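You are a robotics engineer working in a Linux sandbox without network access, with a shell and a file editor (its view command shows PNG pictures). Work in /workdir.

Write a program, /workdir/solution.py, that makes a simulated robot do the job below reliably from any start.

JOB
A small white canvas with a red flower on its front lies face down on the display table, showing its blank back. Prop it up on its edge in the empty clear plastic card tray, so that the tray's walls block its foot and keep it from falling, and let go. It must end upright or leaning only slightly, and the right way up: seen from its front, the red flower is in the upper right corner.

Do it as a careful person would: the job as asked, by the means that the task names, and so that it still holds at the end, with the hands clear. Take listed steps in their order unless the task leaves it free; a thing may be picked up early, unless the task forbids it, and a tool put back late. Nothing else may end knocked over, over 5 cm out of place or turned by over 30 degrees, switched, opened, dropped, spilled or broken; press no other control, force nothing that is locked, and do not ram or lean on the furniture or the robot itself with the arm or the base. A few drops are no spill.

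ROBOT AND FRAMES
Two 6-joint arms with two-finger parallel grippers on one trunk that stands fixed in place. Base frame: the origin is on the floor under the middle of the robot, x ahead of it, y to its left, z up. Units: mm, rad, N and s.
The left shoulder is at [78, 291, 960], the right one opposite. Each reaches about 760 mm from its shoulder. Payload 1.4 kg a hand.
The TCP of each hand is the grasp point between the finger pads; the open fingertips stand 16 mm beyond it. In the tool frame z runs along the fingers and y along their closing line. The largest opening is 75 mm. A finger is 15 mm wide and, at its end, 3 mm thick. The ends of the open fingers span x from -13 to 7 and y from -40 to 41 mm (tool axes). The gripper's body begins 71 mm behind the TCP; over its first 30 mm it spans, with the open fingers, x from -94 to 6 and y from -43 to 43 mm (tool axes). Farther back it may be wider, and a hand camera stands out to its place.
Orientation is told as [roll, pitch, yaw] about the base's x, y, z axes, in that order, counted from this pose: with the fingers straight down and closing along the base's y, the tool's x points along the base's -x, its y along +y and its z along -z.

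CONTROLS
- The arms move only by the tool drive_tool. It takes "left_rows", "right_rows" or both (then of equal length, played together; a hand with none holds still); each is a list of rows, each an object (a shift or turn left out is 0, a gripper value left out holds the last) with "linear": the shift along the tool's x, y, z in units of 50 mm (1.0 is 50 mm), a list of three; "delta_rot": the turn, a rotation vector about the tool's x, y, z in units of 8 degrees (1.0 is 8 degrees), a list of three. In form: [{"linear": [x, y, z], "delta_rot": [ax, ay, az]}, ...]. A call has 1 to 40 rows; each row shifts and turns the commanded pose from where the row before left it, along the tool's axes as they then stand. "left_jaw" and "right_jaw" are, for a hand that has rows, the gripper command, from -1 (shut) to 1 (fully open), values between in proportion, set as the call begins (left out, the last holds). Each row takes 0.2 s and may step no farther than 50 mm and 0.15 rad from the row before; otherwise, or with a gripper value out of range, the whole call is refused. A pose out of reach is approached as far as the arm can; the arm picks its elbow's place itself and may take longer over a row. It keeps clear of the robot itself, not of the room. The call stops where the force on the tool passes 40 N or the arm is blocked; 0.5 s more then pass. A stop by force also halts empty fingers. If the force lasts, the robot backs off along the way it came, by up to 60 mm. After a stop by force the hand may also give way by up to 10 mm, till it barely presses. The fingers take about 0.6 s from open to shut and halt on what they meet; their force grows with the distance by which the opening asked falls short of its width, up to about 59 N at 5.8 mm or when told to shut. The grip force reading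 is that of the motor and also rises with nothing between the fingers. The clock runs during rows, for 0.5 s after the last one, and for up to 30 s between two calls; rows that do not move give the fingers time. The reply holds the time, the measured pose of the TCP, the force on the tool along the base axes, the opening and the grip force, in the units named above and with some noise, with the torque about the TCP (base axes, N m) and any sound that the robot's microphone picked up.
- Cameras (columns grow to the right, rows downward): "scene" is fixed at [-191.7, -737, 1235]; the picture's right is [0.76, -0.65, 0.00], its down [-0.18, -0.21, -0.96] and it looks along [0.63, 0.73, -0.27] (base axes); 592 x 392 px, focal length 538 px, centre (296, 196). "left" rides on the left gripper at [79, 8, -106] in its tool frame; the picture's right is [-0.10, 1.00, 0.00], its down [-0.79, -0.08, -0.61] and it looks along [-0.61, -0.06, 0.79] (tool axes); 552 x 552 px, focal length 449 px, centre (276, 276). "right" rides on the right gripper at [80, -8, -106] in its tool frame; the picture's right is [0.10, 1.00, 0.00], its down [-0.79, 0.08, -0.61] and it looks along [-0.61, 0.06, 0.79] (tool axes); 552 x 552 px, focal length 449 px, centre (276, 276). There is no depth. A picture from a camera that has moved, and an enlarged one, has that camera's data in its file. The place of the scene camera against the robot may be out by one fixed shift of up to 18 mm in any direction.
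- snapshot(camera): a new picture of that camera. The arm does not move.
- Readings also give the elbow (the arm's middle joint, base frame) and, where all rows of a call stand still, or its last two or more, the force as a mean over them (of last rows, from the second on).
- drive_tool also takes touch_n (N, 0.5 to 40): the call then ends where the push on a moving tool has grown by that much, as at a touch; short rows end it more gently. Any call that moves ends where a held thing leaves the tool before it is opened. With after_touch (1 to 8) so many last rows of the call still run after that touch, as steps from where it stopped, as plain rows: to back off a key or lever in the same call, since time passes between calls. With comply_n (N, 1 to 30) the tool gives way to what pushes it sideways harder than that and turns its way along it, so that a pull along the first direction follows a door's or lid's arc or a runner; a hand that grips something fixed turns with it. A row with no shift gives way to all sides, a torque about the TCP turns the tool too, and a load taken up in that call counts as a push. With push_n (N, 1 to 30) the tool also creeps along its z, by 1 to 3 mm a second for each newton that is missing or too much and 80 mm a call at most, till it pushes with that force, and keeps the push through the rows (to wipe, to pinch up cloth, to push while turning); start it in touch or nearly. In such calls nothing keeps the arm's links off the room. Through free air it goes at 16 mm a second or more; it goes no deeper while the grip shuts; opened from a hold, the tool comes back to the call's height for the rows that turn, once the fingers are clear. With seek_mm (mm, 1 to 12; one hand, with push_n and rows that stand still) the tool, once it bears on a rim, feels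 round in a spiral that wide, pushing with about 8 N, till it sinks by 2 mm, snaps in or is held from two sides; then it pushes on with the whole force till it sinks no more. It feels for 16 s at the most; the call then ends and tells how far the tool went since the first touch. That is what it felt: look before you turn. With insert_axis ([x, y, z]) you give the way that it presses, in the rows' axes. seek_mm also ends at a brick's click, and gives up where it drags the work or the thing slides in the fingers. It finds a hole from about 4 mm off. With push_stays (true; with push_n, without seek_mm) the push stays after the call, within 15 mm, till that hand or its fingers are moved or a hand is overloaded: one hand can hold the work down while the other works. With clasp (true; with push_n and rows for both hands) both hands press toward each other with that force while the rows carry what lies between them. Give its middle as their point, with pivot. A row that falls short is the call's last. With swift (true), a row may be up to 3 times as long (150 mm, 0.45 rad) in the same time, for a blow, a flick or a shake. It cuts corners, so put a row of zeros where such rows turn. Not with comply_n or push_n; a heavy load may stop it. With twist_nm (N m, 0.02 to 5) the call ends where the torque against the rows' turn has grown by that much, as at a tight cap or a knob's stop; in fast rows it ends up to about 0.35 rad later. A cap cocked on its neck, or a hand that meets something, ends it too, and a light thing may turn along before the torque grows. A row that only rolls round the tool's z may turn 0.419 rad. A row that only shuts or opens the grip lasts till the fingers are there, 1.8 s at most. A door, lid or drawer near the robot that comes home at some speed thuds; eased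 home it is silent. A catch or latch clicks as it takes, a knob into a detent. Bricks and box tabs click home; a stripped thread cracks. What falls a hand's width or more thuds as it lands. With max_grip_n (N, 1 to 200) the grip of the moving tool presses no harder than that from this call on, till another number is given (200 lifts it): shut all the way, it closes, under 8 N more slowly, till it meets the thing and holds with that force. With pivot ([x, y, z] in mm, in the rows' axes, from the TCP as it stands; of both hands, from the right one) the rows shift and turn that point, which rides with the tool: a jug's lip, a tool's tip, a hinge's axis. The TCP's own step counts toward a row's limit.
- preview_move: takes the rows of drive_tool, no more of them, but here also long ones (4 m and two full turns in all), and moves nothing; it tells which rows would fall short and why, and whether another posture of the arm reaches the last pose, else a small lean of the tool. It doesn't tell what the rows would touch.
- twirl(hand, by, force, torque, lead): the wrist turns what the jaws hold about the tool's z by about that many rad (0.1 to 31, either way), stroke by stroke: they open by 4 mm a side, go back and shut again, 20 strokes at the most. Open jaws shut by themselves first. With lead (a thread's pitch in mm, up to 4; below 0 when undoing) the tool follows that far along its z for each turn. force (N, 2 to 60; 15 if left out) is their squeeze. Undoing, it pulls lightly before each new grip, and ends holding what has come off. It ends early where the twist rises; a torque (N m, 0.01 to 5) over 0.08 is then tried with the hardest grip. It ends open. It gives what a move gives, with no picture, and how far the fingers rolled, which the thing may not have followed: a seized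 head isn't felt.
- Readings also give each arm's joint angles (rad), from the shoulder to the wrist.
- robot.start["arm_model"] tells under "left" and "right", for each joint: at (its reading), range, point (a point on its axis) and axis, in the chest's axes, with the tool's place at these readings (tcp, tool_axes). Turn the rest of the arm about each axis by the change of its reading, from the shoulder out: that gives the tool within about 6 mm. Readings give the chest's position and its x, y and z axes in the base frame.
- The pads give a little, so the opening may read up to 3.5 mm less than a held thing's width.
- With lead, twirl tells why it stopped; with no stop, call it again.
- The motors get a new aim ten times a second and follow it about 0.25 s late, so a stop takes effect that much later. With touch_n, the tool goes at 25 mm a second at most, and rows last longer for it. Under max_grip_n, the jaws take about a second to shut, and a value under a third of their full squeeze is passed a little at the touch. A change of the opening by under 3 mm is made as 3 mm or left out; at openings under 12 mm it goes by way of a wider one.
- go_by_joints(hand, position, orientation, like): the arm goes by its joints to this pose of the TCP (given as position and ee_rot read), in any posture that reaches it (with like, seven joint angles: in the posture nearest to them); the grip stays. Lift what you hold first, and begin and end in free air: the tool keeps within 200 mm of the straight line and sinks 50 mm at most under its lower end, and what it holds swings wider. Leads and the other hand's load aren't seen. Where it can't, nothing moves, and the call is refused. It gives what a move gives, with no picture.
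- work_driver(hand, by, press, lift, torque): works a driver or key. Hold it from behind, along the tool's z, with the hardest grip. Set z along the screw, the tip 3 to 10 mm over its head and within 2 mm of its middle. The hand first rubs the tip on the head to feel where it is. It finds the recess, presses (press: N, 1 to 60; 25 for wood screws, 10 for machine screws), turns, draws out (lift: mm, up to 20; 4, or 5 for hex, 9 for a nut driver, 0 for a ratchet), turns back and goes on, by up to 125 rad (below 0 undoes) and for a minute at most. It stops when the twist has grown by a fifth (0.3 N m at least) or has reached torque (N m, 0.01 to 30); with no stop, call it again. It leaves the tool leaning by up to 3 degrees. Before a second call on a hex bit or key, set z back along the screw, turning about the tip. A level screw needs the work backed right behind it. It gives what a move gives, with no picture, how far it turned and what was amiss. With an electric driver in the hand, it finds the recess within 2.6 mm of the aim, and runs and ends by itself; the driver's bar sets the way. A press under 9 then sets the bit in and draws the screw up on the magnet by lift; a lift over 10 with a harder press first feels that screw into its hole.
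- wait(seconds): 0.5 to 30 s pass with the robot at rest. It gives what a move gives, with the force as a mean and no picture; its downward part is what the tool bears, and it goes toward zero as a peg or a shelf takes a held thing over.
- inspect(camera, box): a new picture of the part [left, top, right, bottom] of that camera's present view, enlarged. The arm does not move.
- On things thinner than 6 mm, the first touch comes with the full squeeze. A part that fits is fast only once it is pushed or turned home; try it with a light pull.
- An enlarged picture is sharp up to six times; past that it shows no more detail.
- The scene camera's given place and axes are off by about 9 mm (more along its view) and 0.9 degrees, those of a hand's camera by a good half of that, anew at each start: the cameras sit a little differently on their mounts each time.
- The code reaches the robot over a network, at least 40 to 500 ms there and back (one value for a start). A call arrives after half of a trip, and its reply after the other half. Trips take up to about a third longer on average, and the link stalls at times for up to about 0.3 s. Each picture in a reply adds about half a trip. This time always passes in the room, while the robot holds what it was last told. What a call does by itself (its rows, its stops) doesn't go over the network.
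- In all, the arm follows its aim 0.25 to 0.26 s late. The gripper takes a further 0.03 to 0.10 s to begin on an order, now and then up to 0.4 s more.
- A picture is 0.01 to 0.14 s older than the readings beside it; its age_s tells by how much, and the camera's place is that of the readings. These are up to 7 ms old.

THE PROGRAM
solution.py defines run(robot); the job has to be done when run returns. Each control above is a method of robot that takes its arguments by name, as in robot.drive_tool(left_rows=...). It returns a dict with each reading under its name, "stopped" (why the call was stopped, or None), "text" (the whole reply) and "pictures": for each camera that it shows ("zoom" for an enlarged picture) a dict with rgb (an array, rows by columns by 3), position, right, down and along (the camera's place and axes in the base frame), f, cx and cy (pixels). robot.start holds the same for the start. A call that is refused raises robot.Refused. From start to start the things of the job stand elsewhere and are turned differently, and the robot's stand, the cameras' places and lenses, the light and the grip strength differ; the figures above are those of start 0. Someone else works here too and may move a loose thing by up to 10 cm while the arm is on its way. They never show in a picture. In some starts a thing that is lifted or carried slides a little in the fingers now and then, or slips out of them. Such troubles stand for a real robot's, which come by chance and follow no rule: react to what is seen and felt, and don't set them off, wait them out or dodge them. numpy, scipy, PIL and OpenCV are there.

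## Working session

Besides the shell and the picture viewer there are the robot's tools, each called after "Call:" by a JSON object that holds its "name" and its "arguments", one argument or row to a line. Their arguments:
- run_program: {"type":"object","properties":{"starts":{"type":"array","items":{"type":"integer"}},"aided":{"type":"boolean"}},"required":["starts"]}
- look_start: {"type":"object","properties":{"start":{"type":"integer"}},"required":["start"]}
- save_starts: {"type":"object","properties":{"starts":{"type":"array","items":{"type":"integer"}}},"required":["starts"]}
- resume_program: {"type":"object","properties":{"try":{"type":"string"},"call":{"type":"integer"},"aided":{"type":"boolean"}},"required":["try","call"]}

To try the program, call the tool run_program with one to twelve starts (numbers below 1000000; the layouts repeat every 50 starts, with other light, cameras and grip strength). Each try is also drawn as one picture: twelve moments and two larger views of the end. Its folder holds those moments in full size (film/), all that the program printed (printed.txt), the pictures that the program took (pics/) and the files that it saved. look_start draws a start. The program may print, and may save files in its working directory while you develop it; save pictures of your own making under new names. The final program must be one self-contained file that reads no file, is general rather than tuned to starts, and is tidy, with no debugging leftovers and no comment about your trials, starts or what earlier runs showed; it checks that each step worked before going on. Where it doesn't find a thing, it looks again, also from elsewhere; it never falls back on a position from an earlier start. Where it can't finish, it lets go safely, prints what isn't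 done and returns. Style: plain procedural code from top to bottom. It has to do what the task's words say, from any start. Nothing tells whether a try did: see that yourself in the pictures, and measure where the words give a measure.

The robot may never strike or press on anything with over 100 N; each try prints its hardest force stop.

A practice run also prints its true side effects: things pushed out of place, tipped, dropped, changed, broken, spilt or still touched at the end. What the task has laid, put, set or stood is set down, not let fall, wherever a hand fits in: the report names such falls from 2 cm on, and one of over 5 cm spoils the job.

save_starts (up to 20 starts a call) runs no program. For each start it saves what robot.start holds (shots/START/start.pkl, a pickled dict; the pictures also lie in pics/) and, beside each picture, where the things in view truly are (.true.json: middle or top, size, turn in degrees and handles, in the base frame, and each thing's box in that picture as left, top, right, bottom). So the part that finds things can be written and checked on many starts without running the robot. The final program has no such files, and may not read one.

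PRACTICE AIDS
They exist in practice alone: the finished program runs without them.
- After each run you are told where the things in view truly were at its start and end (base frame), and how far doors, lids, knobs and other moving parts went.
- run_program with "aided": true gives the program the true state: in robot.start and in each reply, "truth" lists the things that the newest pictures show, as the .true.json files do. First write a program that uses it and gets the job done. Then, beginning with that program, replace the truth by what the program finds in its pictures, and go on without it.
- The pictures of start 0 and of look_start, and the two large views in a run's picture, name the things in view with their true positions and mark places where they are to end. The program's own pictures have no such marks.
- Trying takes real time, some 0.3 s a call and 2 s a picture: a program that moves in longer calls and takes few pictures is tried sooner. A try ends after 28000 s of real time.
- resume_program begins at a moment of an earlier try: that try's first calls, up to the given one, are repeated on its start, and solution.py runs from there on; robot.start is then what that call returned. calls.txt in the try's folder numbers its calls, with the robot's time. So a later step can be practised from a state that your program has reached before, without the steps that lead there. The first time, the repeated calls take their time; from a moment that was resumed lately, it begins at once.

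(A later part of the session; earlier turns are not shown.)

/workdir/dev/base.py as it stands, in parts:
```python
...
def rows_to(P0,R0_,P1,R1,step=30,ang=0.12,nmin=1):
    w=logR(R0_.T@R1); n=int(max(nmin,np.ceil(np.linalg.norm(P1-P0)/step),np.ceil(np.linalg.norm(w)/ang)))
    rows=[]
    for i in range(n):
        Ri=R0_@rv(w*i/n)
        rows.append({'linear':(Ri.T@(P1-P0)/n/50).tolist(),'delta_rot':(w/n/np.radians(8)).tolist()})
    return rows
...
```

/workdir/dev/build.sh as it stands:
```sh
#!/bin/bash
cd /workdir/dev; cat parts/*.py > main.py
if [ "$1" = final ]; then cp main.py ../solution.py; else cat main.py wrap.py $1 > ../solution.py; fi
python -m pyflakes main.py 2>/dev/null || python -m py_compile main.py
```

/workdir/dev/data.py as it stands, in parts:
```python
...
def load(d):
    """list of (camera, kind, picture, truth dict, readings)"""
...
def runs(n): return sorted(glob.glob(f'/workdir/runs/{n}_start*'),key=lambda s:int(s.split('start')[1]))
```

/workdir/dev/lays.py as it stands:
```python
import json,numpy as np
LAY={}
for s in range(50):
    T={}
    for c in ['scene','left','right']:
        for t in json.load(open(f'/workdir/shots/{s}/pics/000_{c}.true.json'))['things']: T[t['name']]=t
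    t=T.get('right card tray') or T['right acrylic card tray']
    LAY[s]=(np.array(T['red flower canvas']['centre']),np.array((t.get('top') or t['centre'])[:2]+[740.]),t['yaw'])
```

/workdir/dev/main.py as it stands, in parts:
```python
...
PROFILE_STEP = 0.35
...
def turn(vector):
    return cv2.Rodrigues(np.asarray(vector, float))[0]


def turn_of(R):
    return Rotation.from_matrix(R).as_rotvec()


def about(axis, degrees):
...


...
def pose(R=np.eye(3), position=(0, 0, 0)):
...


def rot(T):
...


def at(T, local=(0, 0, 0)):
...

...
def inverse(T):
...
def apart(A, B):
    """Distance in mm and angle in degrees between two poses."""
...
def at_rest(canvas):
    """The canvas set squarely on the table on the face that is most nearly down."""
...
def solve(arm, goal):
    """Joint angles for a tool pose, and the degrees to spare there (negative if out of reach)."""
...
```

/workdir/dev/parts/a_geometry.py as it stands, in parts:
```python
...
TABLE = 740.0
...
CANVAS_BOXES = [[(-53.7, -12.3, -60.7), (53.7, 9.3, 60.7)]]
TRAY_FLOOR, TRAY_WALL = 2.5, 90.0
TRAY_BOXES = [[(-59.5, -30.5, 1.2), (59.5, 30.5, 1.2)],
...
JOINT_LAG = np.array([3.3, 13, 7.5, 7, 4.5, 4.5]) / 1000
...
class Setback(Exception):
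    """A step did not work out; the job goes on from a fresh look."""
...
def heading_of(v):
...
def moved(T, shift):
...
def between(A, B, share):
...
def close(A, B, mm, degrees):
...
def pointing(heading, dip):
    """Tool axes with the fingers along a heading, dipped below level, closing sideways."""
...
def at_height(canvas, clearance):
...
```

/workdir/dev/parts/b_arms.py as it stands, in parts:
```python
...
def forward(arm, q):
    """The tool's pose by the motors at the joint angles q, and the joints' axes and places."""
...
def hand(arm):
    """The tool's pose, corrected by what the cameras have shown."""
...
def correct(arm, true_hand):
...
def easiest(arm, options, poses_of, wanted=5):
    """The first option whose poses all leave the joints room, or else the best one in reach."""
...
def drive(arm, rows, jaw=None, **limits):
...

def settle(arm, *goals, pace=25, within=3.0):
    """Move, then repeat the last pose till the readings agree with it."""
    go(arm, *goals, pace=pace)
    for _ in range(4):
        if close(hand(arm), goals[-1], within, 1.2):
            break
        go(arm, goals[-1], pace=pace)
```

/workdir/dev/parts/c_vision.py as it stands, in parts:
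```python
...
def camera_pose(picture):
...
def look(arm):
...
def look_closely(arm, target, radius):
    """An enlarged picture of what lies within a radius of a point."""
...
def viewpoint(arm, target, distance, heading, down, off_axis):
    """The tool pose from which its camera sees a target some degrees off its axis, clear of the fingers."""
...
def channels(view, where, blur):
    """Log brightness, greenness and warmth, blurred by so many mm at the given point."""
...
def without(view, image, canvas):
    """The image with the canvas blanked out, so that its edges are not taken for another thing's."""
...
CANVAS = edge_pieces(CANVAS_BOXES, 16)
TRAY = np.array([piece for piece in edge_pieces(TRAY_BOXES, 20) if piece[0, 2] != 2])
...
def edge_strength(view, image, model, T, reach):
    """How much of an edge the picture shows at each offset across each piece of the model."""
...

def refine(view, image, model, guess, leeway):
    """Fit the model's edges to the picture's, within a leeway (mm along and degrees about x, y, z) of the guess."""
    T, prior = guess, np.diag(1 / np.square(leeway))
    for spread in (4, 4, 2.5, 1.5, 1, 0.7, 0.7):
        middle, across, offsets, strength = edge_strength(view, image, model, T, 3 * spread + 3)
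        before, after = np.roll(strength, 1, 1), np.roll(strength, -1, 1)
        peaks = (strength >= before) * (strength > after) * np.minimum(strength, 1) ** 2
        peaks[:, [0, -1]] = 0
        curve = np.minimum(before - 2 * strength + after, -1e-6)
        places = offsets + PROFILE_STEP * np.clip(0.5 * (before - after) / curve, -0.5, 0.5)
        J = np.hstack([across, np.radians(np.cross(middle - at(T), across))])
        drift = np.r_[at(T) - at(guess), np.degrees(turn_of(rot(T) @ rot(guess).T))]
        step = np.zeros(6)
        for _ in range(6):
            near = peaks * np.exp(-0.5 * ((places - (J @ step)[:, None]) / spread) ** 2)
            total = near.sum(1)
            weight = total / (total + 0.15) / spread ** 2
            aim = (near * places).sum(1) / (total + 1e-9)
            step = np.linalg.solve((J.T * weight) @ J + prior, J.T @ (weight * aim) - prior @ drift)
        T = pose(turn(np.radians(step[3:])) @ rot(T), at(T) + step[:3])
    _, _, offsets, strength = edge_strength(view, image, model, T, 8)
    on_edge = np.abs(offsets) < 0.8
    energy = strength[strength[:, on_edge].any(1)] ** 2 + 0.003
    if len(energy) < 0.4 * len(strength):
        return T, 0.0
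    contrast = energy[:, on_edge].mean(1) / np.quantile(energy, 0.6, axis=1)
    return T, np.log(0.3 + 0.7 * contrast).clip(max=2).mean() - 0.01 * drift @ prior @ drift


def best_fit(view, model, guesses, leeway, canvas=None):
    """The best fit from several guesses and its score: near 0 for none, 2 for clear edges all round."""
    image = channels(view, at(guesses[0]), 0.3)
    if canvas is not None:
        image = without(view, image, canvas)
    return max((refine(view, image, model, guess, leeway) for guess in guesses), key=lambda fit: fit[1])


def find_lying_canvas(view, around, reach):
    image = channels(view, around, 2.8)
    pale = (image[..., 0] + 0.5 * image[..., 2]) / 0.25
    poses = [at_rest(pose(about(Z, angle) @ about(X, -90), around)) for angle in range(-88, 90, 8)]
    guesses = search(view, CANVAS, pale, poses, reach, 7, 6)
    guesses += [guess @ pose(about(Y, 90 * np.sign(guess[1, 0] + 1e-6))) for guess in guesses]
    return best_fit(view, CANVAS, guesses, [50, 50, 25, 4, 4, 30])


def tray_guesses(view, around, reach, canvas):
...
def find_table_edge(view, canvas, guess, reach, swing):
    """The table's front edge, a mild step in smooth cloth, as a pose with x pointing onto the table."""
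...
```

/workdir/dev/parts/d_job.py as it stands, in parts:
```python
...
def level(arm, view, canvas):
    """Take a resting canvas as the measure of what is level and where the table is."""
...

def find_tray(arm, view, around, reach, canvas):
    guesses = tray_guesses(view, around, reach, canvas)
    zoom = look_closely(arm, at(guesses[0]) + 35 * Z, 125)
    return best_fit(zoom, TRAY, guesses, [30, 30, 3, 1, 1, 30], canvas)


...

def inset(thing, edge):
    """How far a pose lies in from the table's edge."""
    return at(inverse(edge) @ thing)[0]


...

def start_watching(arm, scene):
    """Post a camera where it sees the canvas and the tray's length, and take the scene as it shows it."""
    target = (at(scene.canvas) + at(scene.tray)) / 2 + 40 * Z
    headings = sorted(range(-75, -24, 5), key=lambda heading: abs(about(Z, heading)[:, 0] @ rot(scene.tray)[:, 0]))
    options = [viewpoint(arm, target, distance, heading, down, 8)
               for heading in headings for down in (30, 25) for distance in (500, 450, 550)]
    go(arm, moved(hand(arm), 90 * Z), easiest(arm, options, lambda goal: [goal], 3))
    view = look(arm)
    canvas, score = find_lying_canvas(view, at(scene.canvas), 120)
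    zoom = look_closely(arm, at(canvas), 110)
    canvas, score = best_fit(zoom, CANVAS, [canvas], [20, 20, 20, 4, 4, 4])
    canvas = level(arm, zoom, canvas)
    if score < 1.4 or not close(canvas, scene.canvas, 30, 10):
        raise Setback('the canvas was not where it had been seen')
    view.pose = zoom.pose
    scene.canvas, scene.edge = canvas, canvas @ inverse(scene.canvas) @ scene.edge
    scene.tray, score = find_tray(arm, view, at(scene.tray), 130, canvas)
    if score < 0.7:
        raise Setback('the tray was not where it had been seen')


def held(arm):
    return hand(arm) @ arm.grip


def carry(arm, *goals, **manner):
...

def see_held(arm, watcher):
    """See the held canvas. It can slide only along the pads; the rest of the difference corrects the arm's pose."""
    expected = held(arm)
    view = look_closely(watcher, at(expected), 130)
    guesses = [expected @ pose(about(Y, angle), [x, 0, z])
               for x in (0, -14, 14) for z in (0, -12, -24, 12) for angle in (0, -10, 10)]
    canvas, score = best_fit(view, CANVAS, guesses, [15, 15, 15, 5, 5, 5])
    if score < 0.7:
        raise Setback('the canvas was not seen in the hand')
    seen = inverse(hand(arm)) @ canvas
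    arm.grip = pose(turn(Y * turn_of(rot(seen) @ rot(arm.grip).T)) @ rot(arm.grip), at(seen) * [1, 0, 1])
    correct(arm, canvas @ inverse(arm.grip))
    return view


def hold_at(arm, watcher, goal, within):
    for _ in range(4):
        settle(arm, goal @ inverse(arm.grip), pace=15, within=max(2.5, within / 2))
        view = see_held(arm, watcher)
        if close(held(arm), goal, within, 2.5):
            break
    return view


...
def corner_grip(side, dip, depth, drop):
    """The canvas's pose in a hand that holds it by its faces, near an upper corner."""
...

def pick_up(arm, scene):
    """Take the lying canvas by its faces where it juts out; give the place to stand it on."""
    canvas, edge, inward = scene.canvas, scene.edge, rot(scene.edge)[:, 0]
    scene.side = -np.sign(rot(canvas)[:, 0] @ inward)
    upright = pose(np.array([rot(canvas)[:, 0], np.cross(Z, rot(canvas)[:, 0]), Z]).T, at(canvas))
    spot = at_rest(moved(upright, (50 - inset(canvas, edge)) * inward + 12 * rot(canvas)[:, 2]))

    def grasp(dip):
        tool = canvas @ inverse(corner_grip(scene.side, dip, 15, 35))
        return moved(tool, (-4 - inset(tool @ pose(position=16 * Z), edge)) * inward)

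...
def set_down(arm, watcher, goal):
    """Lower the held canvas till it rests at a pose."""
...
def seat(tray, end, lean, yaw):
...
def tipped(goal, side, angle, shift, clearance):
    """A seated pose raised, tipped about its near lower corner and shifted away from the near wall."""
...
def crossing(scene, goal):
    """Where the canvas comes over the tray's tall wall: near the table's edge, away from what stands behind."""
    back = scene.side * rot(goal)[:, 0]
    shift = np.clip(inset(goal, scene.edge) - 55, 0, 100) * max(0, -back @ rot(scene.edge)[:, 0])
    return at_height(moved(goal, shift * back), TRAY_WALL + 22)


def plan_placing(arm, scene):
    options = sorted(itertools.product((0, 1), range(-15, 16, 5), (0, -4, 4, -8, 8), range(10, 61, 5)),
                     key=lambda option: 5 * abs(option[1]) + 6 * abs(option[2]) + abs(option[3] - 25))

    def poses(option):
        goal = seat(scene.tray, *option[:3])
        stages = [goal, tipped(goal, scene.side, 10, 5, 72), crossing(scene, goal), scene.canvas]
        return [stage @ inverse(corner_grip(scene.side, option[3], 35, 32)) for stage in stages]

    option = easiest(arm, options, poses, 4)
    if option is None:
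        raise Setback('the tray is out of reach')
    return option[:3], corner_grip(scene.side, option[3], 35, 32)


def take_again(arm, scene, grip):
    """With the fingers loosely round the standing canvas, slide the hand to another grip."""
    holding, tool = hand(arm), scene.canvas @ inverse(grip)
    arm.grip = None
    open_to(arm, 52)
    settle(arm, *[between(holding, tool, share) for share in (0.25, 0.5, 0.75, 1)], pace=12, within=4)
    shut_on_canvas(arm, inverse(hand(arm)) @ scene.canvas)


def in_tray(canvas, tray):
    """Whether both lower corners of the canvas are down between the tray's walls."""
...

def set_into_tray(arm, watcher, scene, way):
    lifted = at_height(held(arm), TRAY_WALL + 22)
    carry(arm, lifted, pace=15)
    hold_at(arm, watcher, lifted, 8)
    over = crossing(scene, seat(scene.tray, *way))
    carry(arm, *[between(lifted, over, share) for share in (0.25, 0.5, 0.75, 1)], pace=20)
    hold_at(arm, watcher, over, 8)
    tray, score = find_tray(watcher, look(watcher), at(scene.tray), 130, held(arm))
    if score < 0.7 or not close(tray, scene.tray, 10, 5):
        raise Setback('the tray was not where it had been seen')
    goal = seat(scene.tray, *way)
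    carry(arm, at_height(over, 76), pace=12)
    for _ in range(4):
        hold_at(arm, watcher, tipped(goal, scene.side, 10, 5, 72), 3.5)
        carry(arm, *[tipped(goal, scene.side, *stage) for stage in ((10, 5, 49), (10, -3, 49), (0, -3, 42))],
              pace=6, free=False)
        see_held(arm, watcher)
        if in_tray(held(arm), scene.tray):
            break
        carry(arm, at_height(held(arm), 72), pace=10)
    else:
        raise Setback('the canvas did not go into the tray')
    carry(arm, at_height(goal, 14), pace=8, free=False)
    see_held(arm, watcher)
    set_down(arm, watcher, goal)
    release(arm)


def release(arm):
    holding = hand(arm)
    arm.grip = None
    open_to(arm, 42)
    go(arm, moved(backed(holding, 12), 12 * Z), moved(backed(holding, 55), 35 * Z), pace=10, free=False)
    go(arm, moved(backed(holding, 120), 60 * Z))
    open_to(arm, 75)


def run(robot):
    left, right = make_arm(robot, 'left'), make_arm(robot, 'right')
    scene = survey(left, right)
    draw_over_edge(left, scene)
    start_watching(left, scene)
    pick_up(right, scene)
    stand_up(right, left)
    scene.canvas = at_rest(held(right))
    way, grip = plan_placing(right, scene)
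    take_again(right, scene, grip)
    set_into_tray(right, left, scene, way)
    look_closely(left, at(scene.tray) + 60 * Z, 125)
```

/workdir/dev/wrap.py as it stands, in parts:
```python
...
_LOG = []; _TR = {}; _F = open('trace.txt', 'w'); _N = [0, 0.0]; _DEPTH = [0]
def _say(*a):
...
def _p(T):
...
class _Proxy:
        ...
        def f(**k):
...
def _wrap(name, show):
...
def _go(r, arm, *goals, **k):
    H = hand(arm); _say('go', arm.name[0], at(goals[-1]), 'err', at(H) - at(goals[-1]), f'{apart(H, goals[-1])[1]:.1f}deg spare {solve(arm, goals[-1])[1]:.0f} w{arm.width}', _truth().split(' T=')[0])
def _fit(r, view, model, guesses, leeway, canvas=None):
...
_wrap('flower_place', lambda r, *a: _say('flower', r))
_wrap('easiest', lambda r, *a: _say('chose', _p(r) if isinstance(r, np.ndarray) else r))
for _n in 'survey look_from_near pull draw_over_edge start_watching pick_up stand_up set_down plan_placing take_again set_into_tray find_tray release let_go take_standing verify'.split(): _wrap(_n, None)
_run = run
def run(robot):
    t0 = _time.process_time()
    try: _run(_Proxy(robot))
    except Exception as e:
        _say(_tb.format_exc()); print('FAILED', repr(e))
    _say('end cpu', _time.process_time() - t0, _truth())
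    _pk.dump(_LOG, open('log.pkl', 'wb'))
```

View /tmp/a.png

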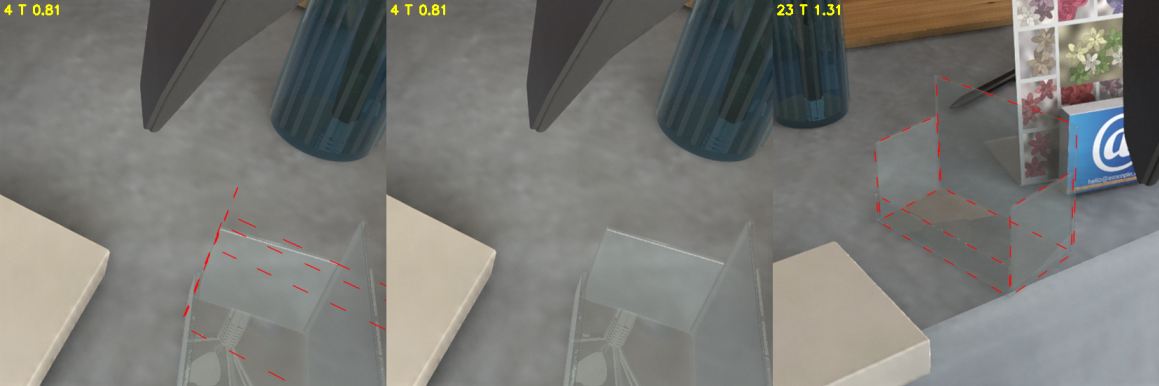

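```bash
cd /workdir/dev; python - <<'E'
s=open('parts/c_vision.py').read()
old=s[s.index('def refine('):s.index('def find_lying_canvas')]
new='''def refine(view, image, model, guess, leeway):
    """Fit the model's edges to the picture's, within a leeway (mm along, degrees about the guess's own axes)."""
    axes = np.kron(np.eye(2), rot(guess))
    T, prior = guess, axes / np.square(leeway) @ axes.T
    for spread in (4, 4, 2.5, 1.5, 1, 0.7, 0.7):
        middle, across, offsets, strength = edge_strength(view, image, model, T, 3 * spread + 3)
        before, after = np.roll(strength, 1, 1), np.roll(strength, -1, 1)
        peaks = (strength >= before) * (strength > after) * np.minimum(strength, 1) ** 2
        peaks[:, [0, -1]] = 0
        curve = np.minimum(before - 2 * strength + after, -1e-6)
        places = offsets + PROFILE_STEP * np.clip(0.5 * (before - after) / curve, -0.5, 0.5)
        J = np.hstack([across, np.radians(np.cross(middle - at(T), across))])
        drift = np.r_[at(T) - at(guess), np.degrees(turn_of(rot(T) @ rot(guess).T))]
        step = np.zeros(6)
        for _ in range(6):
            near = peaks * np.exp(-0.5 * ((places - (J @ step)[:, None]) / spread) ** 2)
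            total = near.sum(1)
            weight = total / (total + 0.15) / spread ** 2
            aim = (near * places).sum(1) / (total + 1e-9)
            step = np.linalg.solve((J.T * weight) @ J + prior, J.T @ (weight * aim) - prior @ drift)
        T = pose(turn(np.radians(step[3:])) @ rot(T), at(T) + step[:3])
    _, _, offsets, strength = edge_strength(view, image, model, T, 8)
    on_edge = np.abs(offsets) < 0.8
    energy = strength ** 2 + 0.003
    contrast = energy[:, on_edge].mean(1) / np.quantile(energy, 0.6, axis=1)
    clearness = np.log(0.3 + 0.7 * contrast).clip(max=2)[strength[:, on_edge].any(1)]
    return T, clearness.sum() / max(len(clearness), 0.75 * len(strength)) - 0.01 * drift @ prior @ drift


def best_fit(view, model, guesses, leeway, canvas=None):
    """The best fit from several guesses and its score: near 0 for none, 2 for clear edges all round."""
    image = channels(view, at(guesses[0]), 0.3)
    if canvas is not None:
        image = without(view, image, canvas)
    return max((refine(view, image, model, guess, leeway) for guess in guesses), key=lambda fit: fit[1])


'''
s=s.replace(old,new).replace("return best_fit(view, CANVAS, guesses, [50, 50, 25, 4, 4, 30])","return best_fit(view, CANVAS, guesses, [50, 25, 50, 4, 30, 4])")
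open('parts/c_vision.py','w').write(s)
E
./build.sh; cat > t8.py <<'E'
from main import *; import data,pickle,time
np.set_printoptions(precision=1,suppress=True,linewidth=200)
from lays import LAY
for d in data.runs('011'):
    D=data.load(d); n=int(d.split('start')[1]); o=f'{n:2d}'
    for i in range(len(D)):
        if D[i][1]!='snap': continue
        p=D[i][2]; v=SimpleNamespace(rgb=p['rgb'],pose=camera_pose(p),f=p['f'],centre=np.array([p['cx'],p['cy']]))
        c,s=find_lying_canvas(v,np.array([630,0,750.]),220)
        if s<1.6: continue
        v.pose=at_rest(c)@inverse(c)@v.pose; c=at_rest(c)
        G=tray_guesses(v,np.array([630,-60,740.]),180,c); T,k=best_fit(v,TRAY,G,[30,30,3,1,1,30],c)
        tr=pose(about(Z,LAY[n][2]),LAY[n][1]+(at(c)-LAY[n][0])*[1,1,0])
        o+=f' |{D[i][0][0]} g0 {apart(G[0],tr)[0]:3.0f} fit {apart(T,tr)[0]:3.0f}/{apart(T,tr)[1]:3.0f} {k:.2f}'
    print(o)
E
python t8.py
```

```text
 1 |l g0   4 fit   3/  2 0.83 |r g0   6 fit   4/  1 1.12
 2 |l g0   3 fit   2/  1 0.95 |r g0   1 fit   3/  1 0.96
 3 |l g0   3 fit   2/  2 0.91 |r g0   6 fit   4/  1 1.18
 4 |l g0 107 fit   4/  1 0.67 |r g0   5 fit   3/  1 0.82
 5 |l g0   1 fit   3/  1 0.59 |r g0   2 fit   3/  1 1.03
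 7 |l g0   5 fit   6/  1 0.78 |r g0   3 fit   4/  2 1.22
11 |l g0   2 fit   4/  1 0.95 |r g0  10 fit   9/  5 1.08
16 |r g0   3 fit   1/  1 1.09
21 |l g0   6 fit   5/  1 0.78 |r g0   7 fit  11/  5 0.92
25 |l g0  14 fit   6/  3 0.99 |r g0   5 fit   2/  0 1.06
33 |l g0   2 fit   4/  2 1.03 |r g0  13 fit  36/ 89 0.52
37 |l g0   8 fit   5/  3 1.06 |r g0   3 fit   4/  2 0.84
```

```bash
cd /workdir/dev; python - <<'E'
s=open('parts/b_arms.py').read()
old=s[s.index('def go('):s.index('def settle')]
new='''def rows_to(arm, aim, pace):
    """Rows that take the commanded joint angles straight to a new aim."""
    aim, count = np.clip(aim, *(arm.limits + [[0.01], [-0.01]])), 1
    while True:
        path = [forward(arm, angles)[0] for angles in np.linspace(arm.aim, aim, count + 1)]
        steps = [inverse(A) @ B for A, B in zip(path, path[1:])]
        if all(close(step, pose(), pace, min(0.3 * pace, 8)) for step in steps):
            break
        count += 1 + count // 4
    arm.aim = aim
    return [{'linear': (at(step) / 50).tolist(), 'delta_rot': (turn_of(rot(step)) / np.radians(8)).tolist()}
            for step in steps if not close(step, pose(), 0.01, 0.01)]


def go(arm, *goals, pace=25, free=True):
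    """Move through tool poses, aiming each soft joint past its goal by its friction and its sag."""
    answers = [solve(arm, goal) for goal in goals]
    if min(spare for _, spare in answers) < -3:
        raise Setback(f'a pose is out of reach of the {arm.name} arm')
    rows, q = [], arm.q
    for wanted, _ in answers:
        way = np.sign(wanted - q) * (np.abs(wanted - q) > 0.2 * JOINT_LAG)
        taut = np.where(way, q + arm.sag + way * JOINT_LAG, arm.aim)
        rows += rows_to(arm, taut, 25) + rows_to(arm, taut + wanted - q, pace)
        q = wanted
    drive(arm, rows + [{}])
    if free:
        arm.sag = np.clip(arm.sag + 0.3 * np.abs(way) * (q - arm.q), -0.03, 0.03)


'''
s=s.replace(old,new)
open('parts/b_arms.py','w').write(s)

s=open('parts/d_job.py').read()
old=s[s.index('def find_tray'):s.index('def inset')]
new='''def find_tray(arm, view, around, reach, canvas, known=None):
    """The tray's pose, if it shows clearly or shows where it is known to be."""
    guesses = tray_guesses(view, around, reach, canvas) + ([] if known is None else [known])
    rough, _ = best_fit(view, TRAY, guesses, TRAY_LEEWAY, canvas)
    zoom = look_closely(arm, at(rough) + 35 * Z, 125)
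    tray, score = best_fit(zoom, TRAY, [rough] + guesses, TRAY_LEEWAY, canvas)
    confirmed = known is not None and close(tray, known, 20, 6)
    return tray if score > (0.5 if confirmed else 0.9) else None


def park(arm):
    go(arm, pose(pointing(0, 70), [380, 350 if arm.name == 'left' else -350, 1000]), pace=40)


def survey(left, right):
    """Look over the table, from one place after another, till the canvas, the table's edge and the tray are found."""
    park(left)
    for arm, heading, y in ((right, 30, -35), (left, -35, -35), (right, 10, -150), (left, -10, 100)):
        target = np.array([630.0, y, TABLE])
        go(arm, viewpoint(arm, target, 450, heading, 50, 15), pace=40)
        view = look(arm)
        canvas, score = find_lying_canvas(view, target, 220)
        if score > 1.6:
            canvas = level(arm, view, canvas)
            edge = find_table_edge(view, canvas, pose(position=[at(canvas)[0] - 90, 0, TABLE]), 110, 15)
            tray = find_tray(arm, view, target - 30 * Y, 190, canvas)
            if edge is not None and tray is not None:
                park(arm)
                return SimpleNamespace(canvas=canvas, edge=edge, tray=tray)
        park(arm)
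    raise Setback('the canvas and the tray were not found')


'''
s=s.replace(old,new)

old=s[s.index('def start_watching'):s.index('def held')]
new='''def watch(arm, target, headings):
    """Post the camera to the left of the work, where it sees a target between the open fingers."""
    options = [viewpoint(arm, target, distance, heading + 3, down, 8)
               for heading in headings for down in (25, 20) for distance in (480, 440)]
    post = easiest(arm, options, lambda goal: [goal])
    if post is None:
        raise Setback('there is no place to watch from')
    go(arm, moved(hand(arm), max(0, 930 - at(hand(arm))[2]) * Z), post)
    return look(arm)


def start_watching(arm, scene):
    """Take the scene as the watching camera shows it."""
    view = watch(arm, at(standing_spot(scene)) + 50 * Z, (-63, -58, -53))
    canvas, _ = find_lying_canvas(view, at(scene.canvas), 120)
    zoom = look_closely(arm, at(canvas), 110)
    canvas, score = best_fit(zoom, CANVAS, [canvas], [20, 20, 20, 4, 4, 4])
    canvas = level(arm, zoom, canvas)
    if score < 1.4 or not close(canvas, scene.canvas, 30, 10):
        raise Setback('the canvas was not where it had been seen')
    view.pose = zoom.pose
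    scene.canvas, scene.edge = canvas, canvas @ inverse(scene.canvas) @ scene.edge
    tray = find_tray(arm, view, at(scene.tray), 130, canvas, scene.tray)
    if tray is not None:
        scene.tray = tray


'''
s=s.replace(old,new)

old=s[s.index('def see_held'):s.index('def hold_at')]
new='''def see_held(arm, watcher):
    """See the held canvas. It can slide only along the pads; the rest of the difference corrects the arm's pose."""
    arm.tilt = np.eye(3)
    expected = held(arm)
    view = look_closely(watcher, at(expected), 130)
    guesses = [expected @ pose(about(Y, angle), [x, 0, z])
               for x in (0, -12, 12) for z in (0, -10, -20, 10) for angle in (0, -9, 9)]
    canvas, score = best_fit(view, CANVAS, guesses, [15, 8, 15, 1.5, 8, 2])
    if score < 1:
        raise Setback('the canvas was not seen in the hand')
    seen = inverse(hand(arm)) @ canvas
    arm.grip = pose(turn(Y * turn_of(rot(seen) @ rot(arm.grip).T)) @ rot(arm.grip), at(seen) * [1, 0, 1])
    correct(arm, canvas @ inverse(arm.grip))
    return view


'''
s=s.replace(old,new)

old=s[s.index('def pick_up'):s.index('    def grasp')]
new='''def standing_spot(scene):
    """Where the lying canvas is to be stood up: where it lies, but well in from the table's edge."""
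    along, top = rot(scene.canvas)[:, 0], rot(scene.canvas)[:, 2]
    shift = (50 - inset(scene.canvas, scene.edge)) * rot(scene.edge)[:, 0] + 12 * top
    return at_rest(pose(np.array([along, np.cross(Z, along), Z]).T, at(scene.canvas) + shift))


def pick_up(arm, scene):
    """Take the lying canvas by its faces where it juts out."""
    canvas, edge, inward, spot = scene.canvas, scene.edge, rot(scene.edge)[:, 0], standing_spot(scene)
    scene.side = -np.sign(rot(canvas)[:, 0] @ inward)

'''
s=s.replace(old,new)

old=s[s.index('def plan_placing'):s.index('def take_again')]
new='''def plan_placing(arm, scene, canvas, grips):
    """Choose a seat in the tray, and one of the grips, with which the arm gets the canvas there."""
    options = sorted(itertools.product((0, 1), range(-15, 16, 5), (0, -4, 4, -8, 8), range(len(grips))),
                     key=lambda option: abs(option[1]) + 1.2 * abs(option[2]) + 0.5 * option[3])

    def poses(option):
        goal = seat(scene.tray, *option[:3])
        stages = [goal, tipped(goal, scene.side, 10, 5, 72), crossing(scene, goal), canvas, at_height(canvas, OVER_WALL)]
        return [stage @ inverse(grips[option[3]]) for stage in stages]

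    option = easiest(arm, options, poses, 4)
    if option is None:
        raise Setback('the tray is out of reach')
    return seat(scene.tray, *option[:3]), grips[option[3]]


'''
s=s.replace(old,new).replace("TRAY_WALL + 22","OVER_WALL")

old=s[s.index('def set_into_tray'):s.index('def release')]
new='''def bring_over_tray(arm, watcher, scene):
    """Carry the canvas over the tray's tall wall; give its seat, or None if the tray has been moved."""
    lifted = at_height(held(arm), OVER_WALL)
    goal, _ = plan_placing(arm, scene, lifted, [arm.grip])
    over = crossing(scene, goal)
    carry(arm, *[between(lifted, over, share) for share in np.linspace(0, 1, 5)], pace=20)
    headings = sorted(range(-68, -42, 5), key=lambda heading: abs(about(Z, heading)[:, 0] @ rot(goal)[:, 0]))
    for choice in (headings, headings[3:], headings[::-1]):
        view = watch(watcher, 0.7 * at(goal) + 0.3 * at(over), choice)
        tray = find_tray(watcher, view, at(scene.tray), 130, held(arm), scene.tray)
        if tray is not None:
            break
    else:
        raise Setback('the tray was not where it had been seen')
    before, scene.tray = scene.tray, tray
    if not close(tray, before, 20, 6):
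        return None
    goal = seat(tray, *[np.degrees(0) for _ in range(3)]) if False else tray @ inverse(before) @ goal
    hold_at(arm, watcher, crossing(scene, goal), 8)
    carry(arm, at_height(crossing(scene, goal), 76), pace=12)
    view = hold_at(arm, watcher, tipped(goal, scene.side, 10, 5, 72), 3.5)
    return goal


def set_into_tray(arm, watcher, scene):
    carry(arm, at_height(held(arm), OVER_WALL), pace=15)
    see_held(arm, watcher)
    for _ in range(5):
        goal = bring_over_tray(arm, watcher, scene)
        if goal is not None:
            carry(arm, *[tipped(goal, scene.side, *stage) for stage in ((10, 5, 49), (10, -4, 49), (0, -6, 42))],
                  pace=6, free=False)
            see_held(arm, watcher)
            if in_tray(held(arm), scene.tray):
                break
    else:
        raise Setback('the canvas did not go into the tray')
    goal = tipped(goal, scene.side, 0, -3, TRAY_FLOOR)
    carry(arm, at_height(goal, 14), pace=8, free=False)
    see_held(arm, watcher)
    set_down(arm, watcher, goal)
    release(arm)


'''.replace("seat(tray, *[np.degrees(0) for _ in range(3)]) if False else tray @ inverse(before) @ goal","tray @ inverse(before) @ goal")
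s=s.replace(old,new)
s=s.replace("""    way, grip = plan_placing(right, scene)
""","""    grips = [corner_grip(scene.side, dip, 35, 32) for dip in (25, 20, 30, 15, 35, 10, 40)]
    _, grip = plan_placing(right, scene, scene.canvas, grips)
""").replace("set_into_tray(right, left, scene, way)","set_into_tray(right, left, scene)")
s=s.replace("    return tray if score > (0.5 if confirmed else 0.9) else None","    return pose(about(Z, heading_of(rot(tray)[:, 0])), at(tray)) if score > (0.5 if confirmed else 0.9) else None")
open('parts/d_job.py','w').write(s)
s=open('parts/a_geometry.py').read()
s=s.replace("TRAY_FLOOR, TRAY_WALL = 2.5, 90.0","TRAY_FLOOR = 2.5\nOVER_WALL = 112.0\nTRAY_LEEWAY = [30, 30, 3, 1, 1, 30]")
open('parts/a_geometry.py','w').write(s)
s=open('wrap.py').read()
s=s.replace("    H = hand(arm); _say('go'","    H = hand(arm); _LOG.append(('go', _N[0], arm.name, solve(arm, goals[-1])[0], arm.q.copy(), arm.aim.copy(), arm.sag.copy(), arm.grip is not None, k.get('free', True))); _say('go'")
s=s.replace("find_tray release","find_tray bring_over_tray release")
s=s.replace("_wrap('easiest', lambda r, *a: _say('chose', _p(r) if isinstance(r, np.ndarray) else r))","_wrap('easiest', lambda r, *a: isinstance(r, np.ndarray) or _say('chose', r))")
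s=s.replace("_say(_tb.format_exc()); print","_say('EXC', repr(e), [f.name for f in _tb.extract_tb(e.__traceback__) if f.name != 'w'], '' if isinstance(e, Setback) else _tb.format_exc()); print")
open('wrap.py','w').write(s)
E
./build.sh; cat > tr.sh <<'E'
#!/bin/bash
# tr.sh RUN_START [from call] [to call] : compact trace
awk -v a=${2:-0} -v b=${3:-9999} '$1>=a && $1<=b' /workdir/runs/${1%_*}_start${1#*_}/trace.txt | sed -e 's/  */ /g; s/\[ /[/g; s/\.0 t/ t/g; s/ spare / s/; s/deg//; s/ moved [0-9.\/]*//; s/tcp in canvas //; s/, /,/g' | cut -c1-170
E
chmod +x tr.sh
```

```text
(no output)
```

Call:
{"name": "run_program", "arguments": {
  "starts": [1,2,3,25],
  "aided": true
}}

```text
start 1: the program ran to its end; ended at 154 s after 76 calls; force stops 0; side effects: none; picture: runs/021_start1/film.png
truly, at the start (base frame, mm): red flower canvas middle [593.0, 81.0, 752.0], turned 180.0 degrees; right card tray top [608.0, -35.0, 742.0], turned 9.0 degrees; black loop flower middle [614.0, -313.0, 836.0], turned -89.0 degrees; contact card bundle middle [611.0, -189.0, 773.0], turned -104.0 degrees; right acrylic card tray middle [608.0, -35.0, 785.0], turned 9.0 degrees; picture sign middle [664.0, -202.0, 826.0], turned -104.0 degrees; business card stand middle [611.0, -189.0, 760.0], turned -104.0 degrees; workshop flyer pad middle [693.0, 252.0, 887.0], turned -95.0 degrees; clipboard middle [697.0, 252.0, 889.0], turned -95.0 degrees; small clear bottle middle [634.0, -338.0, 789.0], turned -90.0 degrees
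truly, at the end (base frame, mm): red flower canvas middle [606.0, -39.0, 804.0], turned -171.0 degrees; right card tray top [605.0, -36.0, 742.0], turned 8.0 degrees; right acrylic card tray middle [605.0, -36.0, 785.0], turned 8.0 degrees; workshop flyer pad middle [693.0, 252.0, 887.0], turned -95.0 degrees; clipboard middle [696.0, 252.0, 889.0], turned -95.0 degrees; contact card bundle middle [611.0, -189.0, 773.0], turned -104.0 degrees; clipboard clip middle [738.0, 249.0, 1015.0], turned to -1.1 degrees (shut -3.0, open 25.0); picture sign middle [664.0, -202.0, 826.0], turned -104.0 degrees; business card stand middle [611.0, -189.0, 760.0], turned -104.0 degrees; black loop flower middle [614.0, -313.0, 836.0], turned -89.0 degrees; wire easel middle [709.0, 251.0, 834.0], turned -95.0 degrees; wire flower middle [630.0, 419.0, 762.0], turned -90.0 degrees; small clear bottle middle [634.0, -338.0, 789.0], turned -90.0 degrees; wire flower middle [580.0, 516.0, 771.0], turned -102.0 degrees; white dahlia bouquet middle [838.0, -36.0, 988.0], turned -90.0 degrees; ribbed blue vase middle [850.0, -56.0, 863.0], turned -90.0 degrees
truly, parts that move: clipboard clip turns from -3 (shut) to 25 (open) degrees: -1.1 at the start, -1.1 to -1.1 on the way, -1.1 at the end

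start 2: the program ran to its end; ended at 147 s after 70 calls; force stops 0; side effects: none; picture: runs/021_start2/film.png
truly, at the start (base frame, mm): red flower canvas middle [643.0, 81.0, 752.0], turned 180.0 degrees; black loop flower middle [664.0, -313.0, 836.0], turned -89.0 degrees; contact card bundle middle [661.0, -189.0, 773.0], turned -104.0 degrees; right acrylic card tray middle [656.0, -46.0, 785.0], turned 158.0 degrees; business card stand middle [661.0, -189.0, 760.0], turned -104.0 degrees; picture sign middle [714.0, -202.0, 826.0], turned -104.0 degrees
truly, at the end (base frame, mm): red flower canvas middle [657.0, -44.0, 804.0], turned 159.0 degrees; right card tray top [654.0, -46.0, 742.0], turned 159.0 degrees; right acrylic card tray middle [654.0, -46.0, 785.0], turned 159.0 degrees; workshop flyer pad middle [744.0, 252.0, 887.0], turned -95.0 degrees; clipboard middle [747.0, 252.0, 889.0], turned -95.0 degrees; contact card bundle middle [661.0, -189.0, 773.0], turned -104.0 degrees; picture sign middle [714.0, -202.0, 826.0], turned -104.0 degrees; business card stand middle [661.0, -189.0, 760.0], turned -104.0 degrees; wire easel middle [759.0, 251.0, 834.0], turned -95.0 degrees; black loop flower middle [664.0, -313.0, 836.0], turned -89.0 degrees; white dahlia bouquet middle [888.0, -36.0, 988.0], turned -90.0 degrees; ribbed blue vase middle [900.0, -56.0, 863.0], turned -90.0 degrees; wire flower middle [630.0, 516.0, 771.0], turned -102.0 degrees; small clear bottle middle [684.0, -338.0, 789.0], turned -90.0 degrees; black pen middle [852.0, -225.0, 745.0], turned -72.0 degrees
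truly, parts that move: clipboard clip turns from -3 (shut) to 25 (open) degrees: -1.1 at the start, -1.1 to -1.1 on the way, -1.1 at the end

start 3: the program ran to its end; ended at 160 s after 67 calls; force stops 0; side effects: none; picture: runs/021_start3/film.png
truly, at the start (base frame, mm): red flower canvas middle [592.0, -19.0, 752.0], turned 180.0 degrees; right card tray top [611.0, -166.0, 742.0], turned -167.0 degrees; black loop flower middle [614.0, -413.0, 836.0], turned -89.0 degrees; right acrylic card tray middle [611.0, -166.0, 785.0], turned -167.0 degrees; contact card bundle middle [611.0, -289.0, 773.0], turned -104.0 degrees; wire flower middle [580.0, 416.0, 771.0], turned -102.0 degrees; picture sign middle [664.0, -302.0, 826.0], turned -104.0 degrees; business card stand middle [611.0, -289.0, 760.0], turned -104.0 degrees; potted scarlet roses middle [635.0, 509.0, 813.0], turned -90.0 degrees; wire flower middle [630.0, 319.0, 762.0], turned -90.0 degrees; wire flower middle [580.0, 679.0, 766.0], turned -89.0 degrees
truly, at the end (base frame, mm): red flower canvas middle [608.0, -164.0, 804.0], turned -167.0 degrees; right card tray top [609.0, -166.0, 742.0], turned -167.0 degrees; right acrylic card tray middle [609.0, -166.0, 785.0], turned -167.0 degrees; picture sign middle [664.0, -302.0, 826.0], turned -104.0 degrees; contact card bundle middle [611.0, -289.0, 773.0], turned -104.0 degrees; workshop flyer pad middle [693.0, 152.0, 887.0], turned -95.0 degrees; clipboard middle [696.0, 152.0, 889.0], turned -95.0 degrees; business card stand middle [611.0, -289.0, 760.0], turned -104.0 degrees; black loop flower middle [614.0, -413.0, 836.0], turned -89.0 degrees; clipboard clip middle [738.0, 149.0, 1015.0],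 turned to -1.1 degrees (shut -3.0, open 25.0); wire easel middle [709.0, 151.0, 834.0], turned -95.0 degrees; small clear bottle middle [634.0, -438.0, 789.0], turned -90.0 degrees; wire flower middle [630.0, 319.0, 762.0], turned -90.0 degrees; white dahlia bouquet middle [838.0, -136.0, 988.0], turned -90.0 degrees; mixed rose bunch middle [773.0, -416.0, 955.0], turned -90.0 degrees; ribbed blue vase middle [850.0, -156.0, 863.0], turned -90.0 degrees
truly, parts that move: clipboard clip turns from -3 (shut) to 25 (open) degrees: -1.1 at the start, -1.1 to -1.1 on the way, -1.1 at the end

start 25: the program ran to its end; ended at 186 s after 89 calls; force stops 0; side effects: none; picture: runs/021_start25/film.png
truly, at the start (base frame, mm): red flower canvas middle [642.0, 81.0, 752.0], turned -180.0 degrees; right card tray top [751.0, -10.0, 742.0], turned 1.0 degrees
truly, at the end (base frame, mm): red flower canvas middle [749.0, -16.0, 804.0], turned -179.0 degrees; right card tray top [746.0, -10.0, 742.0], turned 0.0 degrees; right acrylic card tray middle [746.0, -10.0, 785.0], turned 0.0 degrees; workshop flyer pad middle [743.0, 252.0, 887.0], turned -95.0 degrees; clipboard middle [746.0, 252.0, 889.0], turned -95.0 degrees; picture sign middle [714.0, -202.0, 826.0], turned -104.0 degrees; clipboard clip middle [788.0, 249.0, 1015.0], turned to -1.1 degrees (shut -3.0, open 25.0); contact card bundle middle [661.0, -189.0, 773.0], turned -104.0 degrees; business card stand middle [661.0, -189.0, 760.0], turned -104.0 degrees; wire easel middle [759.0, 251.0, 834.0], turned -95.0 degrees; ribbed blue vase middle [900.0, -56.0, 863.0], turned -90.0 degrees; white dahlia bouquet middle [888.0, -36.0, 988.0], turned -90.0 degrees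; black loop flower middle [664.0, -313.0, 836.0], turned -89.0 degrees; wire flower middle [680.0, 419.0, 762.0], turned -90.0 degrees; small clear bottle middle [684.0, -338.0, 789.0], turned -90.0 degrees; black pen middle [852.0, -225.0, 745.0], turned -72.0 degrees
truly, parts that move: clipboard clip turns from -3 (shut) to 25 (open) degrees: -1.1 at the start, -1.1 to -1.1 on the way, -1.1 at the end
```

```bash
cd /workdir/dev; ./tr.sh 021_1 28 | grep -v "^ *[0-9]* [0-9.]* jaw"; python - <<'E'
import pickle,numpy as np,glob
np.set_printoptions(precision=1,suppress=True,linewidth=200)
from main import JOINT_LAG
U=[];Ld=[]
for d in sorted(glob.glob('/workdir/runs/021_*')):
    L=[e for e in pickle.load(open(d+'/log.pkl','rb')) if e[0]=='go' and e[2]=='right']
    for loaded in (False,True):
        # sag in force at the time = aim - wanted - way*lag ; true sag = used sag + (wanted - q)
        r=[]
        prev=np.zeros(6)
        for e in L:
            if e[7]==loaded and e[8]: r.append(prev+e[3]-e[4])
            prev=e[6]
        print(d[-7:],loaded,len(r),1000*np.mean(r,0),1000*np.std(r,0))
E
```

```text
 28 71.2 go r [456.4 47.1 827.5] err [-1.2 2.5 0.9] 0.6 s9 w75.1 C=[569,80,752] y-178 t90
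 29 71.2 FIT C [565.2 89.3 754.6 hx2.1 upy- t0.9] score 1.72 | C=[569,80,752] y-178 t90 T=[608,-35,785] y9 t0
 30 74.7 go r [482.9 96.3 752.5] err [0.6 0.9 -2.2] 0.3 s12 w75.1 C=[569,80,752] y-178 t90
 32 77.5 go r [517.9 95.2 752.5] err [-0.9 0.1 -1.7] 0.3 s8 w59.9 C=[569,80,752] y-178 t90
 34 80.3 go r [537.9 94.6 752.5] err [-0.4 -1. 0.6] 0.1 s4 w37.0 C=[569,80,752] y-178 t90
 36 82.9 > stand_up
 37 89.0 go r [569. 81.4 859. ] err [-0.7 -4. -5.4] 0.8 s23 w24.4 C=[591,96,807] y-178 t6
 38 89.0 FIT C [598.1 87.8 806.3 hx2.6 upz+ t7.1] score 1.63 | C=[591,96,807] y-178 t6 T=[608,-35,785] y9 t0
 38 89.0 held h -0.9 [-35.7 -0. 43.2] dip -1.8 corr [-0.5 -0. 0.9] [12.4 -10.9 0.8]
 38 89.0 flower [-7.4 12.5 29.3]
 39 92.1 go r [572.1 81.5 856.2] err [-1.6 -1.3 -7.2] 1.7 s24 w24.4 C=[598,90,808] y-177 t1
 40 93.3 go r [572.1 81.5 856.2] err [-1.2 -0.9 -4.5] 0.8 s24 w24.4 C=[599,91,811] y-177 t1
 41 94.5 go r [572.1 81.5 856.2] err [-1.1 -1.6 -4.5] 0.7 s24 w24.4 C=[600,90,811] y-177 t1
 42 95.7 go r [572.1 81.5 856.2] err [-0.1 -0.2 -2.3] 0.6 s24 w24.4 C=[601,91,813] y-177 t1
 43 95.7 FIT C [606.7 83.3 812.5 hx4.4 upz+ t0.7] score 1.68 | C=[601,91,813] y-177 t1 T=[608,-35,785] y9 t0
 43 95.7 held h 10.9 [-34.4 -0. 41.7] dip -1.2 corr [-0.6 -0. 1.8] [12.4 -11.2 0.8]
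 43 95.7 > set_down
 44 98.8 go r [573.3 81.6 839.7] err [-0.5 1.9 1.1] 0.2 s23 w24.4 C=[603,91,801] y-178 t0
 45 98.8 FIT C [608.7 84.1 801.0 hx3.6 upz+ t0.4] score 1.66 | C=[603,91,801] y-178 t0 T=[608,-35,785] y9 t0
 45 98.8 held h -0.6 [-35.4 -0. 40.2] dip -0.7 corr [-0.6 -0. 2.1] [12.5 -12.9 0.8]
 45 98.8 > plan_placing
 45 98.8 chose (0,0,0,0)
 45 98.8 > take_again
 47 104.9 go r [589.7 82.9 830. ] err [2.4 2.9 4.8] 1.3 s16 w51.4 C=[604,92,801] y-178 t0
 48 106.1 go r [589.7 82.9 830. ] err [0.8 1.5 1.8] 0.4 s16 w51.4 C=[604,92,801] y-178 t0
 50 109.1 > set_into_tray
 51 111.7 go r [591.3 83.1 943.9] err [-0.5 0.4 -6.6] 0.9 s11 w24.4 C=[604,94,905] y-178 t1
 52 111.7 FIT C [609.2 86.3 904.4 hx3.0 upz+ t1.2] score 1.48 | C=[604,94,905] y-178 t1 T=[608,-35,785] y9 t0
 52 111.7 held h 102.6 [-18.8 -0.2 32.7] dip 24.9 corr [-0.8 -0. 1.2] [12.4 -10.7 0.8]
 52 111.7 > bring_over_tray
 52 111.7 > plan_placing
 52 111.7 chose (0,0,0,0)
 53 116.6 go r [597.8 -46.1 945.7] err [-2.1 -2.4 -4.3] 0.7 s27 w24.4 C=[602,-35,899] y-171 t8
 54 118.8 go l [479.8 234.4 998.7] err [0.2 -1.4 -4.2] 0.7 s19 w74.7 C=[602,-36,899] y-171 t8
 55 118.8 > find_tray
 55 118.8 FIT T [613.2 -36.5 740.6 hx10.1 upz+ t0.4] score 0.83 | C=[602,-36,899] y-171 t8 T=[608,-35,785] y9 t0
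 56 118.8 FIT T [613.2 -35.9 740.5 hx9.9 upz+ t0.5] score 1.09 | C=[602,-36,899] y-171 t8 T=[608,-35,785] y9 t0
 57 121.8 go r [595.6 -44.3 945.7] err [0.9 0.2 2. ] 0.3 s27 w24.4 C=[605,-33,905] y-171 t7
 58 121.8 FIT C [610.4 -37.2 904.3 hx9.5 upz+ t6.3] score 1.54 | C=[605,-33,905] y-171 t7 T=[608,-35,785] y9 t0
 58 121.8 held h 97.6 [-19.5 -0.3 41.6] dip 18.3 corr [-0.4 -0.1 0.6] [11.8 -6.9 0.9]
 59 124.9 go r [594.9 -44.5 954.6] err [-1.1 0.7 -3.3] 0.7 s30 w24.4 C=[606,-36,910] y-171 t2
 60 124.9 FIT C [611.5 -39.5 910.0 hx10.2 upz+ t0.5] score 1.53 | C=[606,-36,910] y-171 t2 T=[608,-35,785] y9 t0
 60 124.9 held h 108.3 [-18.7 -0.2 41.1] dip 18.2 corr [-0.3 -0.1 0.6] [11.7 -6. 0.9]
 61 128.5 go r [595.7 -44.3 918.1] err [-0.5 -0.3 -0.9] 0.5 s29 w24.4 C=[607,-37,877] y-171 t1
 62 130.1 go r [582.6 -46.6 918.7] err [-1.7 1.9 -1.9] 0.4 s25 w24.4 C=[601,-38,882] y-170 t10
 63 131.3 go r [582.6 -46.6 918.7] err [-0.3 -2. -3.3] 0.6 s25 w24.4 C=[601,-39,881] y-171 t9
 64 132.5 go r [582.6 -46.6 918.7] err [-1.1 1. -1.3] 0.2 s25 w24.4 C=[601,-38,882] y-171 t9
 65 132.5 FIT C [606.7 -41.7 882.2 hx10.2 upz+ t9.5] score 1.56 | C=[601,-38,882] y-171 t9 T=[608,-35,785] y9 t0
 65 132.5 held h 73 [-19.4 -0.2 38.9] dip 17.9 corr [0.2 0. 0.9] [11.9 -7.2 0.8]
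 66 137.9 go r [589.1 -45.5 881.9] err [-0.4 0.7 4.5] 0.8 s27 w24.4 C=[601,-35,847] y-171 t1
 67 137.9 FIT C [605.9 -36.5 847.3 hx11.9 upz+ t1.8] score 1.56 | C=[601,-35,847] y-171 t1 T=[605,-36,785] y8 t0
 67 137.9 held h 44.6 [-17. -0.2 39.6] dip 19.0 corr [-0.1 -0. 2.7] [11.2 -2.9 0.9]
 68 141.9 go r [594.3 -44.6 854.6] err [-1. -0. -0.8] 0.3 s28 w24.4 C=[606,-40,814] y-172 t1
 69 141.9 FIT C [611.9 -42.3 814.3 hx8.7 upz+ t1.3] score 1.47 | C=[606,-40,814] y-172 t1 T=[605,-36,785] y8 t0
 69 141.9 held h 12.5 [-19.1 -0.2 39.3] dip 18.1 corr [1. 0.1 1.4] [11.4 -4.5 0.9]
 69 141.9 > set_down
 70 144.9 go r [592.3 -44.9 839.8] err [-1. 1.5 2.6] 0.4 s28 w24.4 C=[606,-39,804] y-171 t0
 71 144.9 FIT C [611.3 -40.9 804.6 hx10.1 upz+ t0.4] score 1.48 | C=[606,-39,804] y-171 t0 T=[605,-36,785] y8 t0
 71 144.9 held h 3.1 [-19.7 -0.2 38. ] dip 18.4 corr [0.7 0.1 1.3] [11.6 -5.6 0.9]
 71 144.9 > release
 73 150.2 go r [540. -53.8 894.2] err [3.7 3.4 8.3] 1.6 s22 w41.4 C=[606,-39,804] y-171 t0
 74 152.1 go r [479.1 -64.8 939.1] err [3.2 2.9 8.4] 1.8 s18 w41.4 C=[606,-39,804] y-171 t0
 76 153.6 end cpu 26.91330491 C=[606,-39,804] y-171 t0 T=[605,-36,785] y8 t0
_start1 False 8 [-1.5 -2.6  4.5 -5.1 -1.4 -1.8] [1.9 4.6 5.9 7.9 2.3 2.7]
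_start1 True 13 [  0.   -7.8  -2.1 -19.9   0.   -1.1] [1.8 3.2 4.4 6.7 3.3 2.3]
_start2 False 7 [ 0.   1.6 -2.  -0.3 -0.1 -0.9] [2.7 4.6 9.5 6.2 3.2 5.4]
_start2 True 8 [ -0.3  -8.2  -5.6 -12.8   3.5  -2.7] [1.1 6.2 6.  6.6 3.8 4.4]
start25 False 7 [ 0.9 -4.8  5.2 -2.6 -0.8 -0.4] [ 1.8  6.5 11.   5.9  2.9  1.7]
start25 True 13 [  0.8  -8.3  -4.3 -16.2   0.3   1.3] [1.8 4.1 3.  5.1 3.  2.8]
_start3 False 7 [-1.8  0.4  0.2  0.8 -2.7 -0.2] [ 1.7  3.8  4.2 10.7  2.9  3.5]
_start3 True 10 [ -1.4  -8.   -0.6 -18.7  -2.3  -0.3] [1.5 3.  3.9 4.4 3.3 2.5]
```

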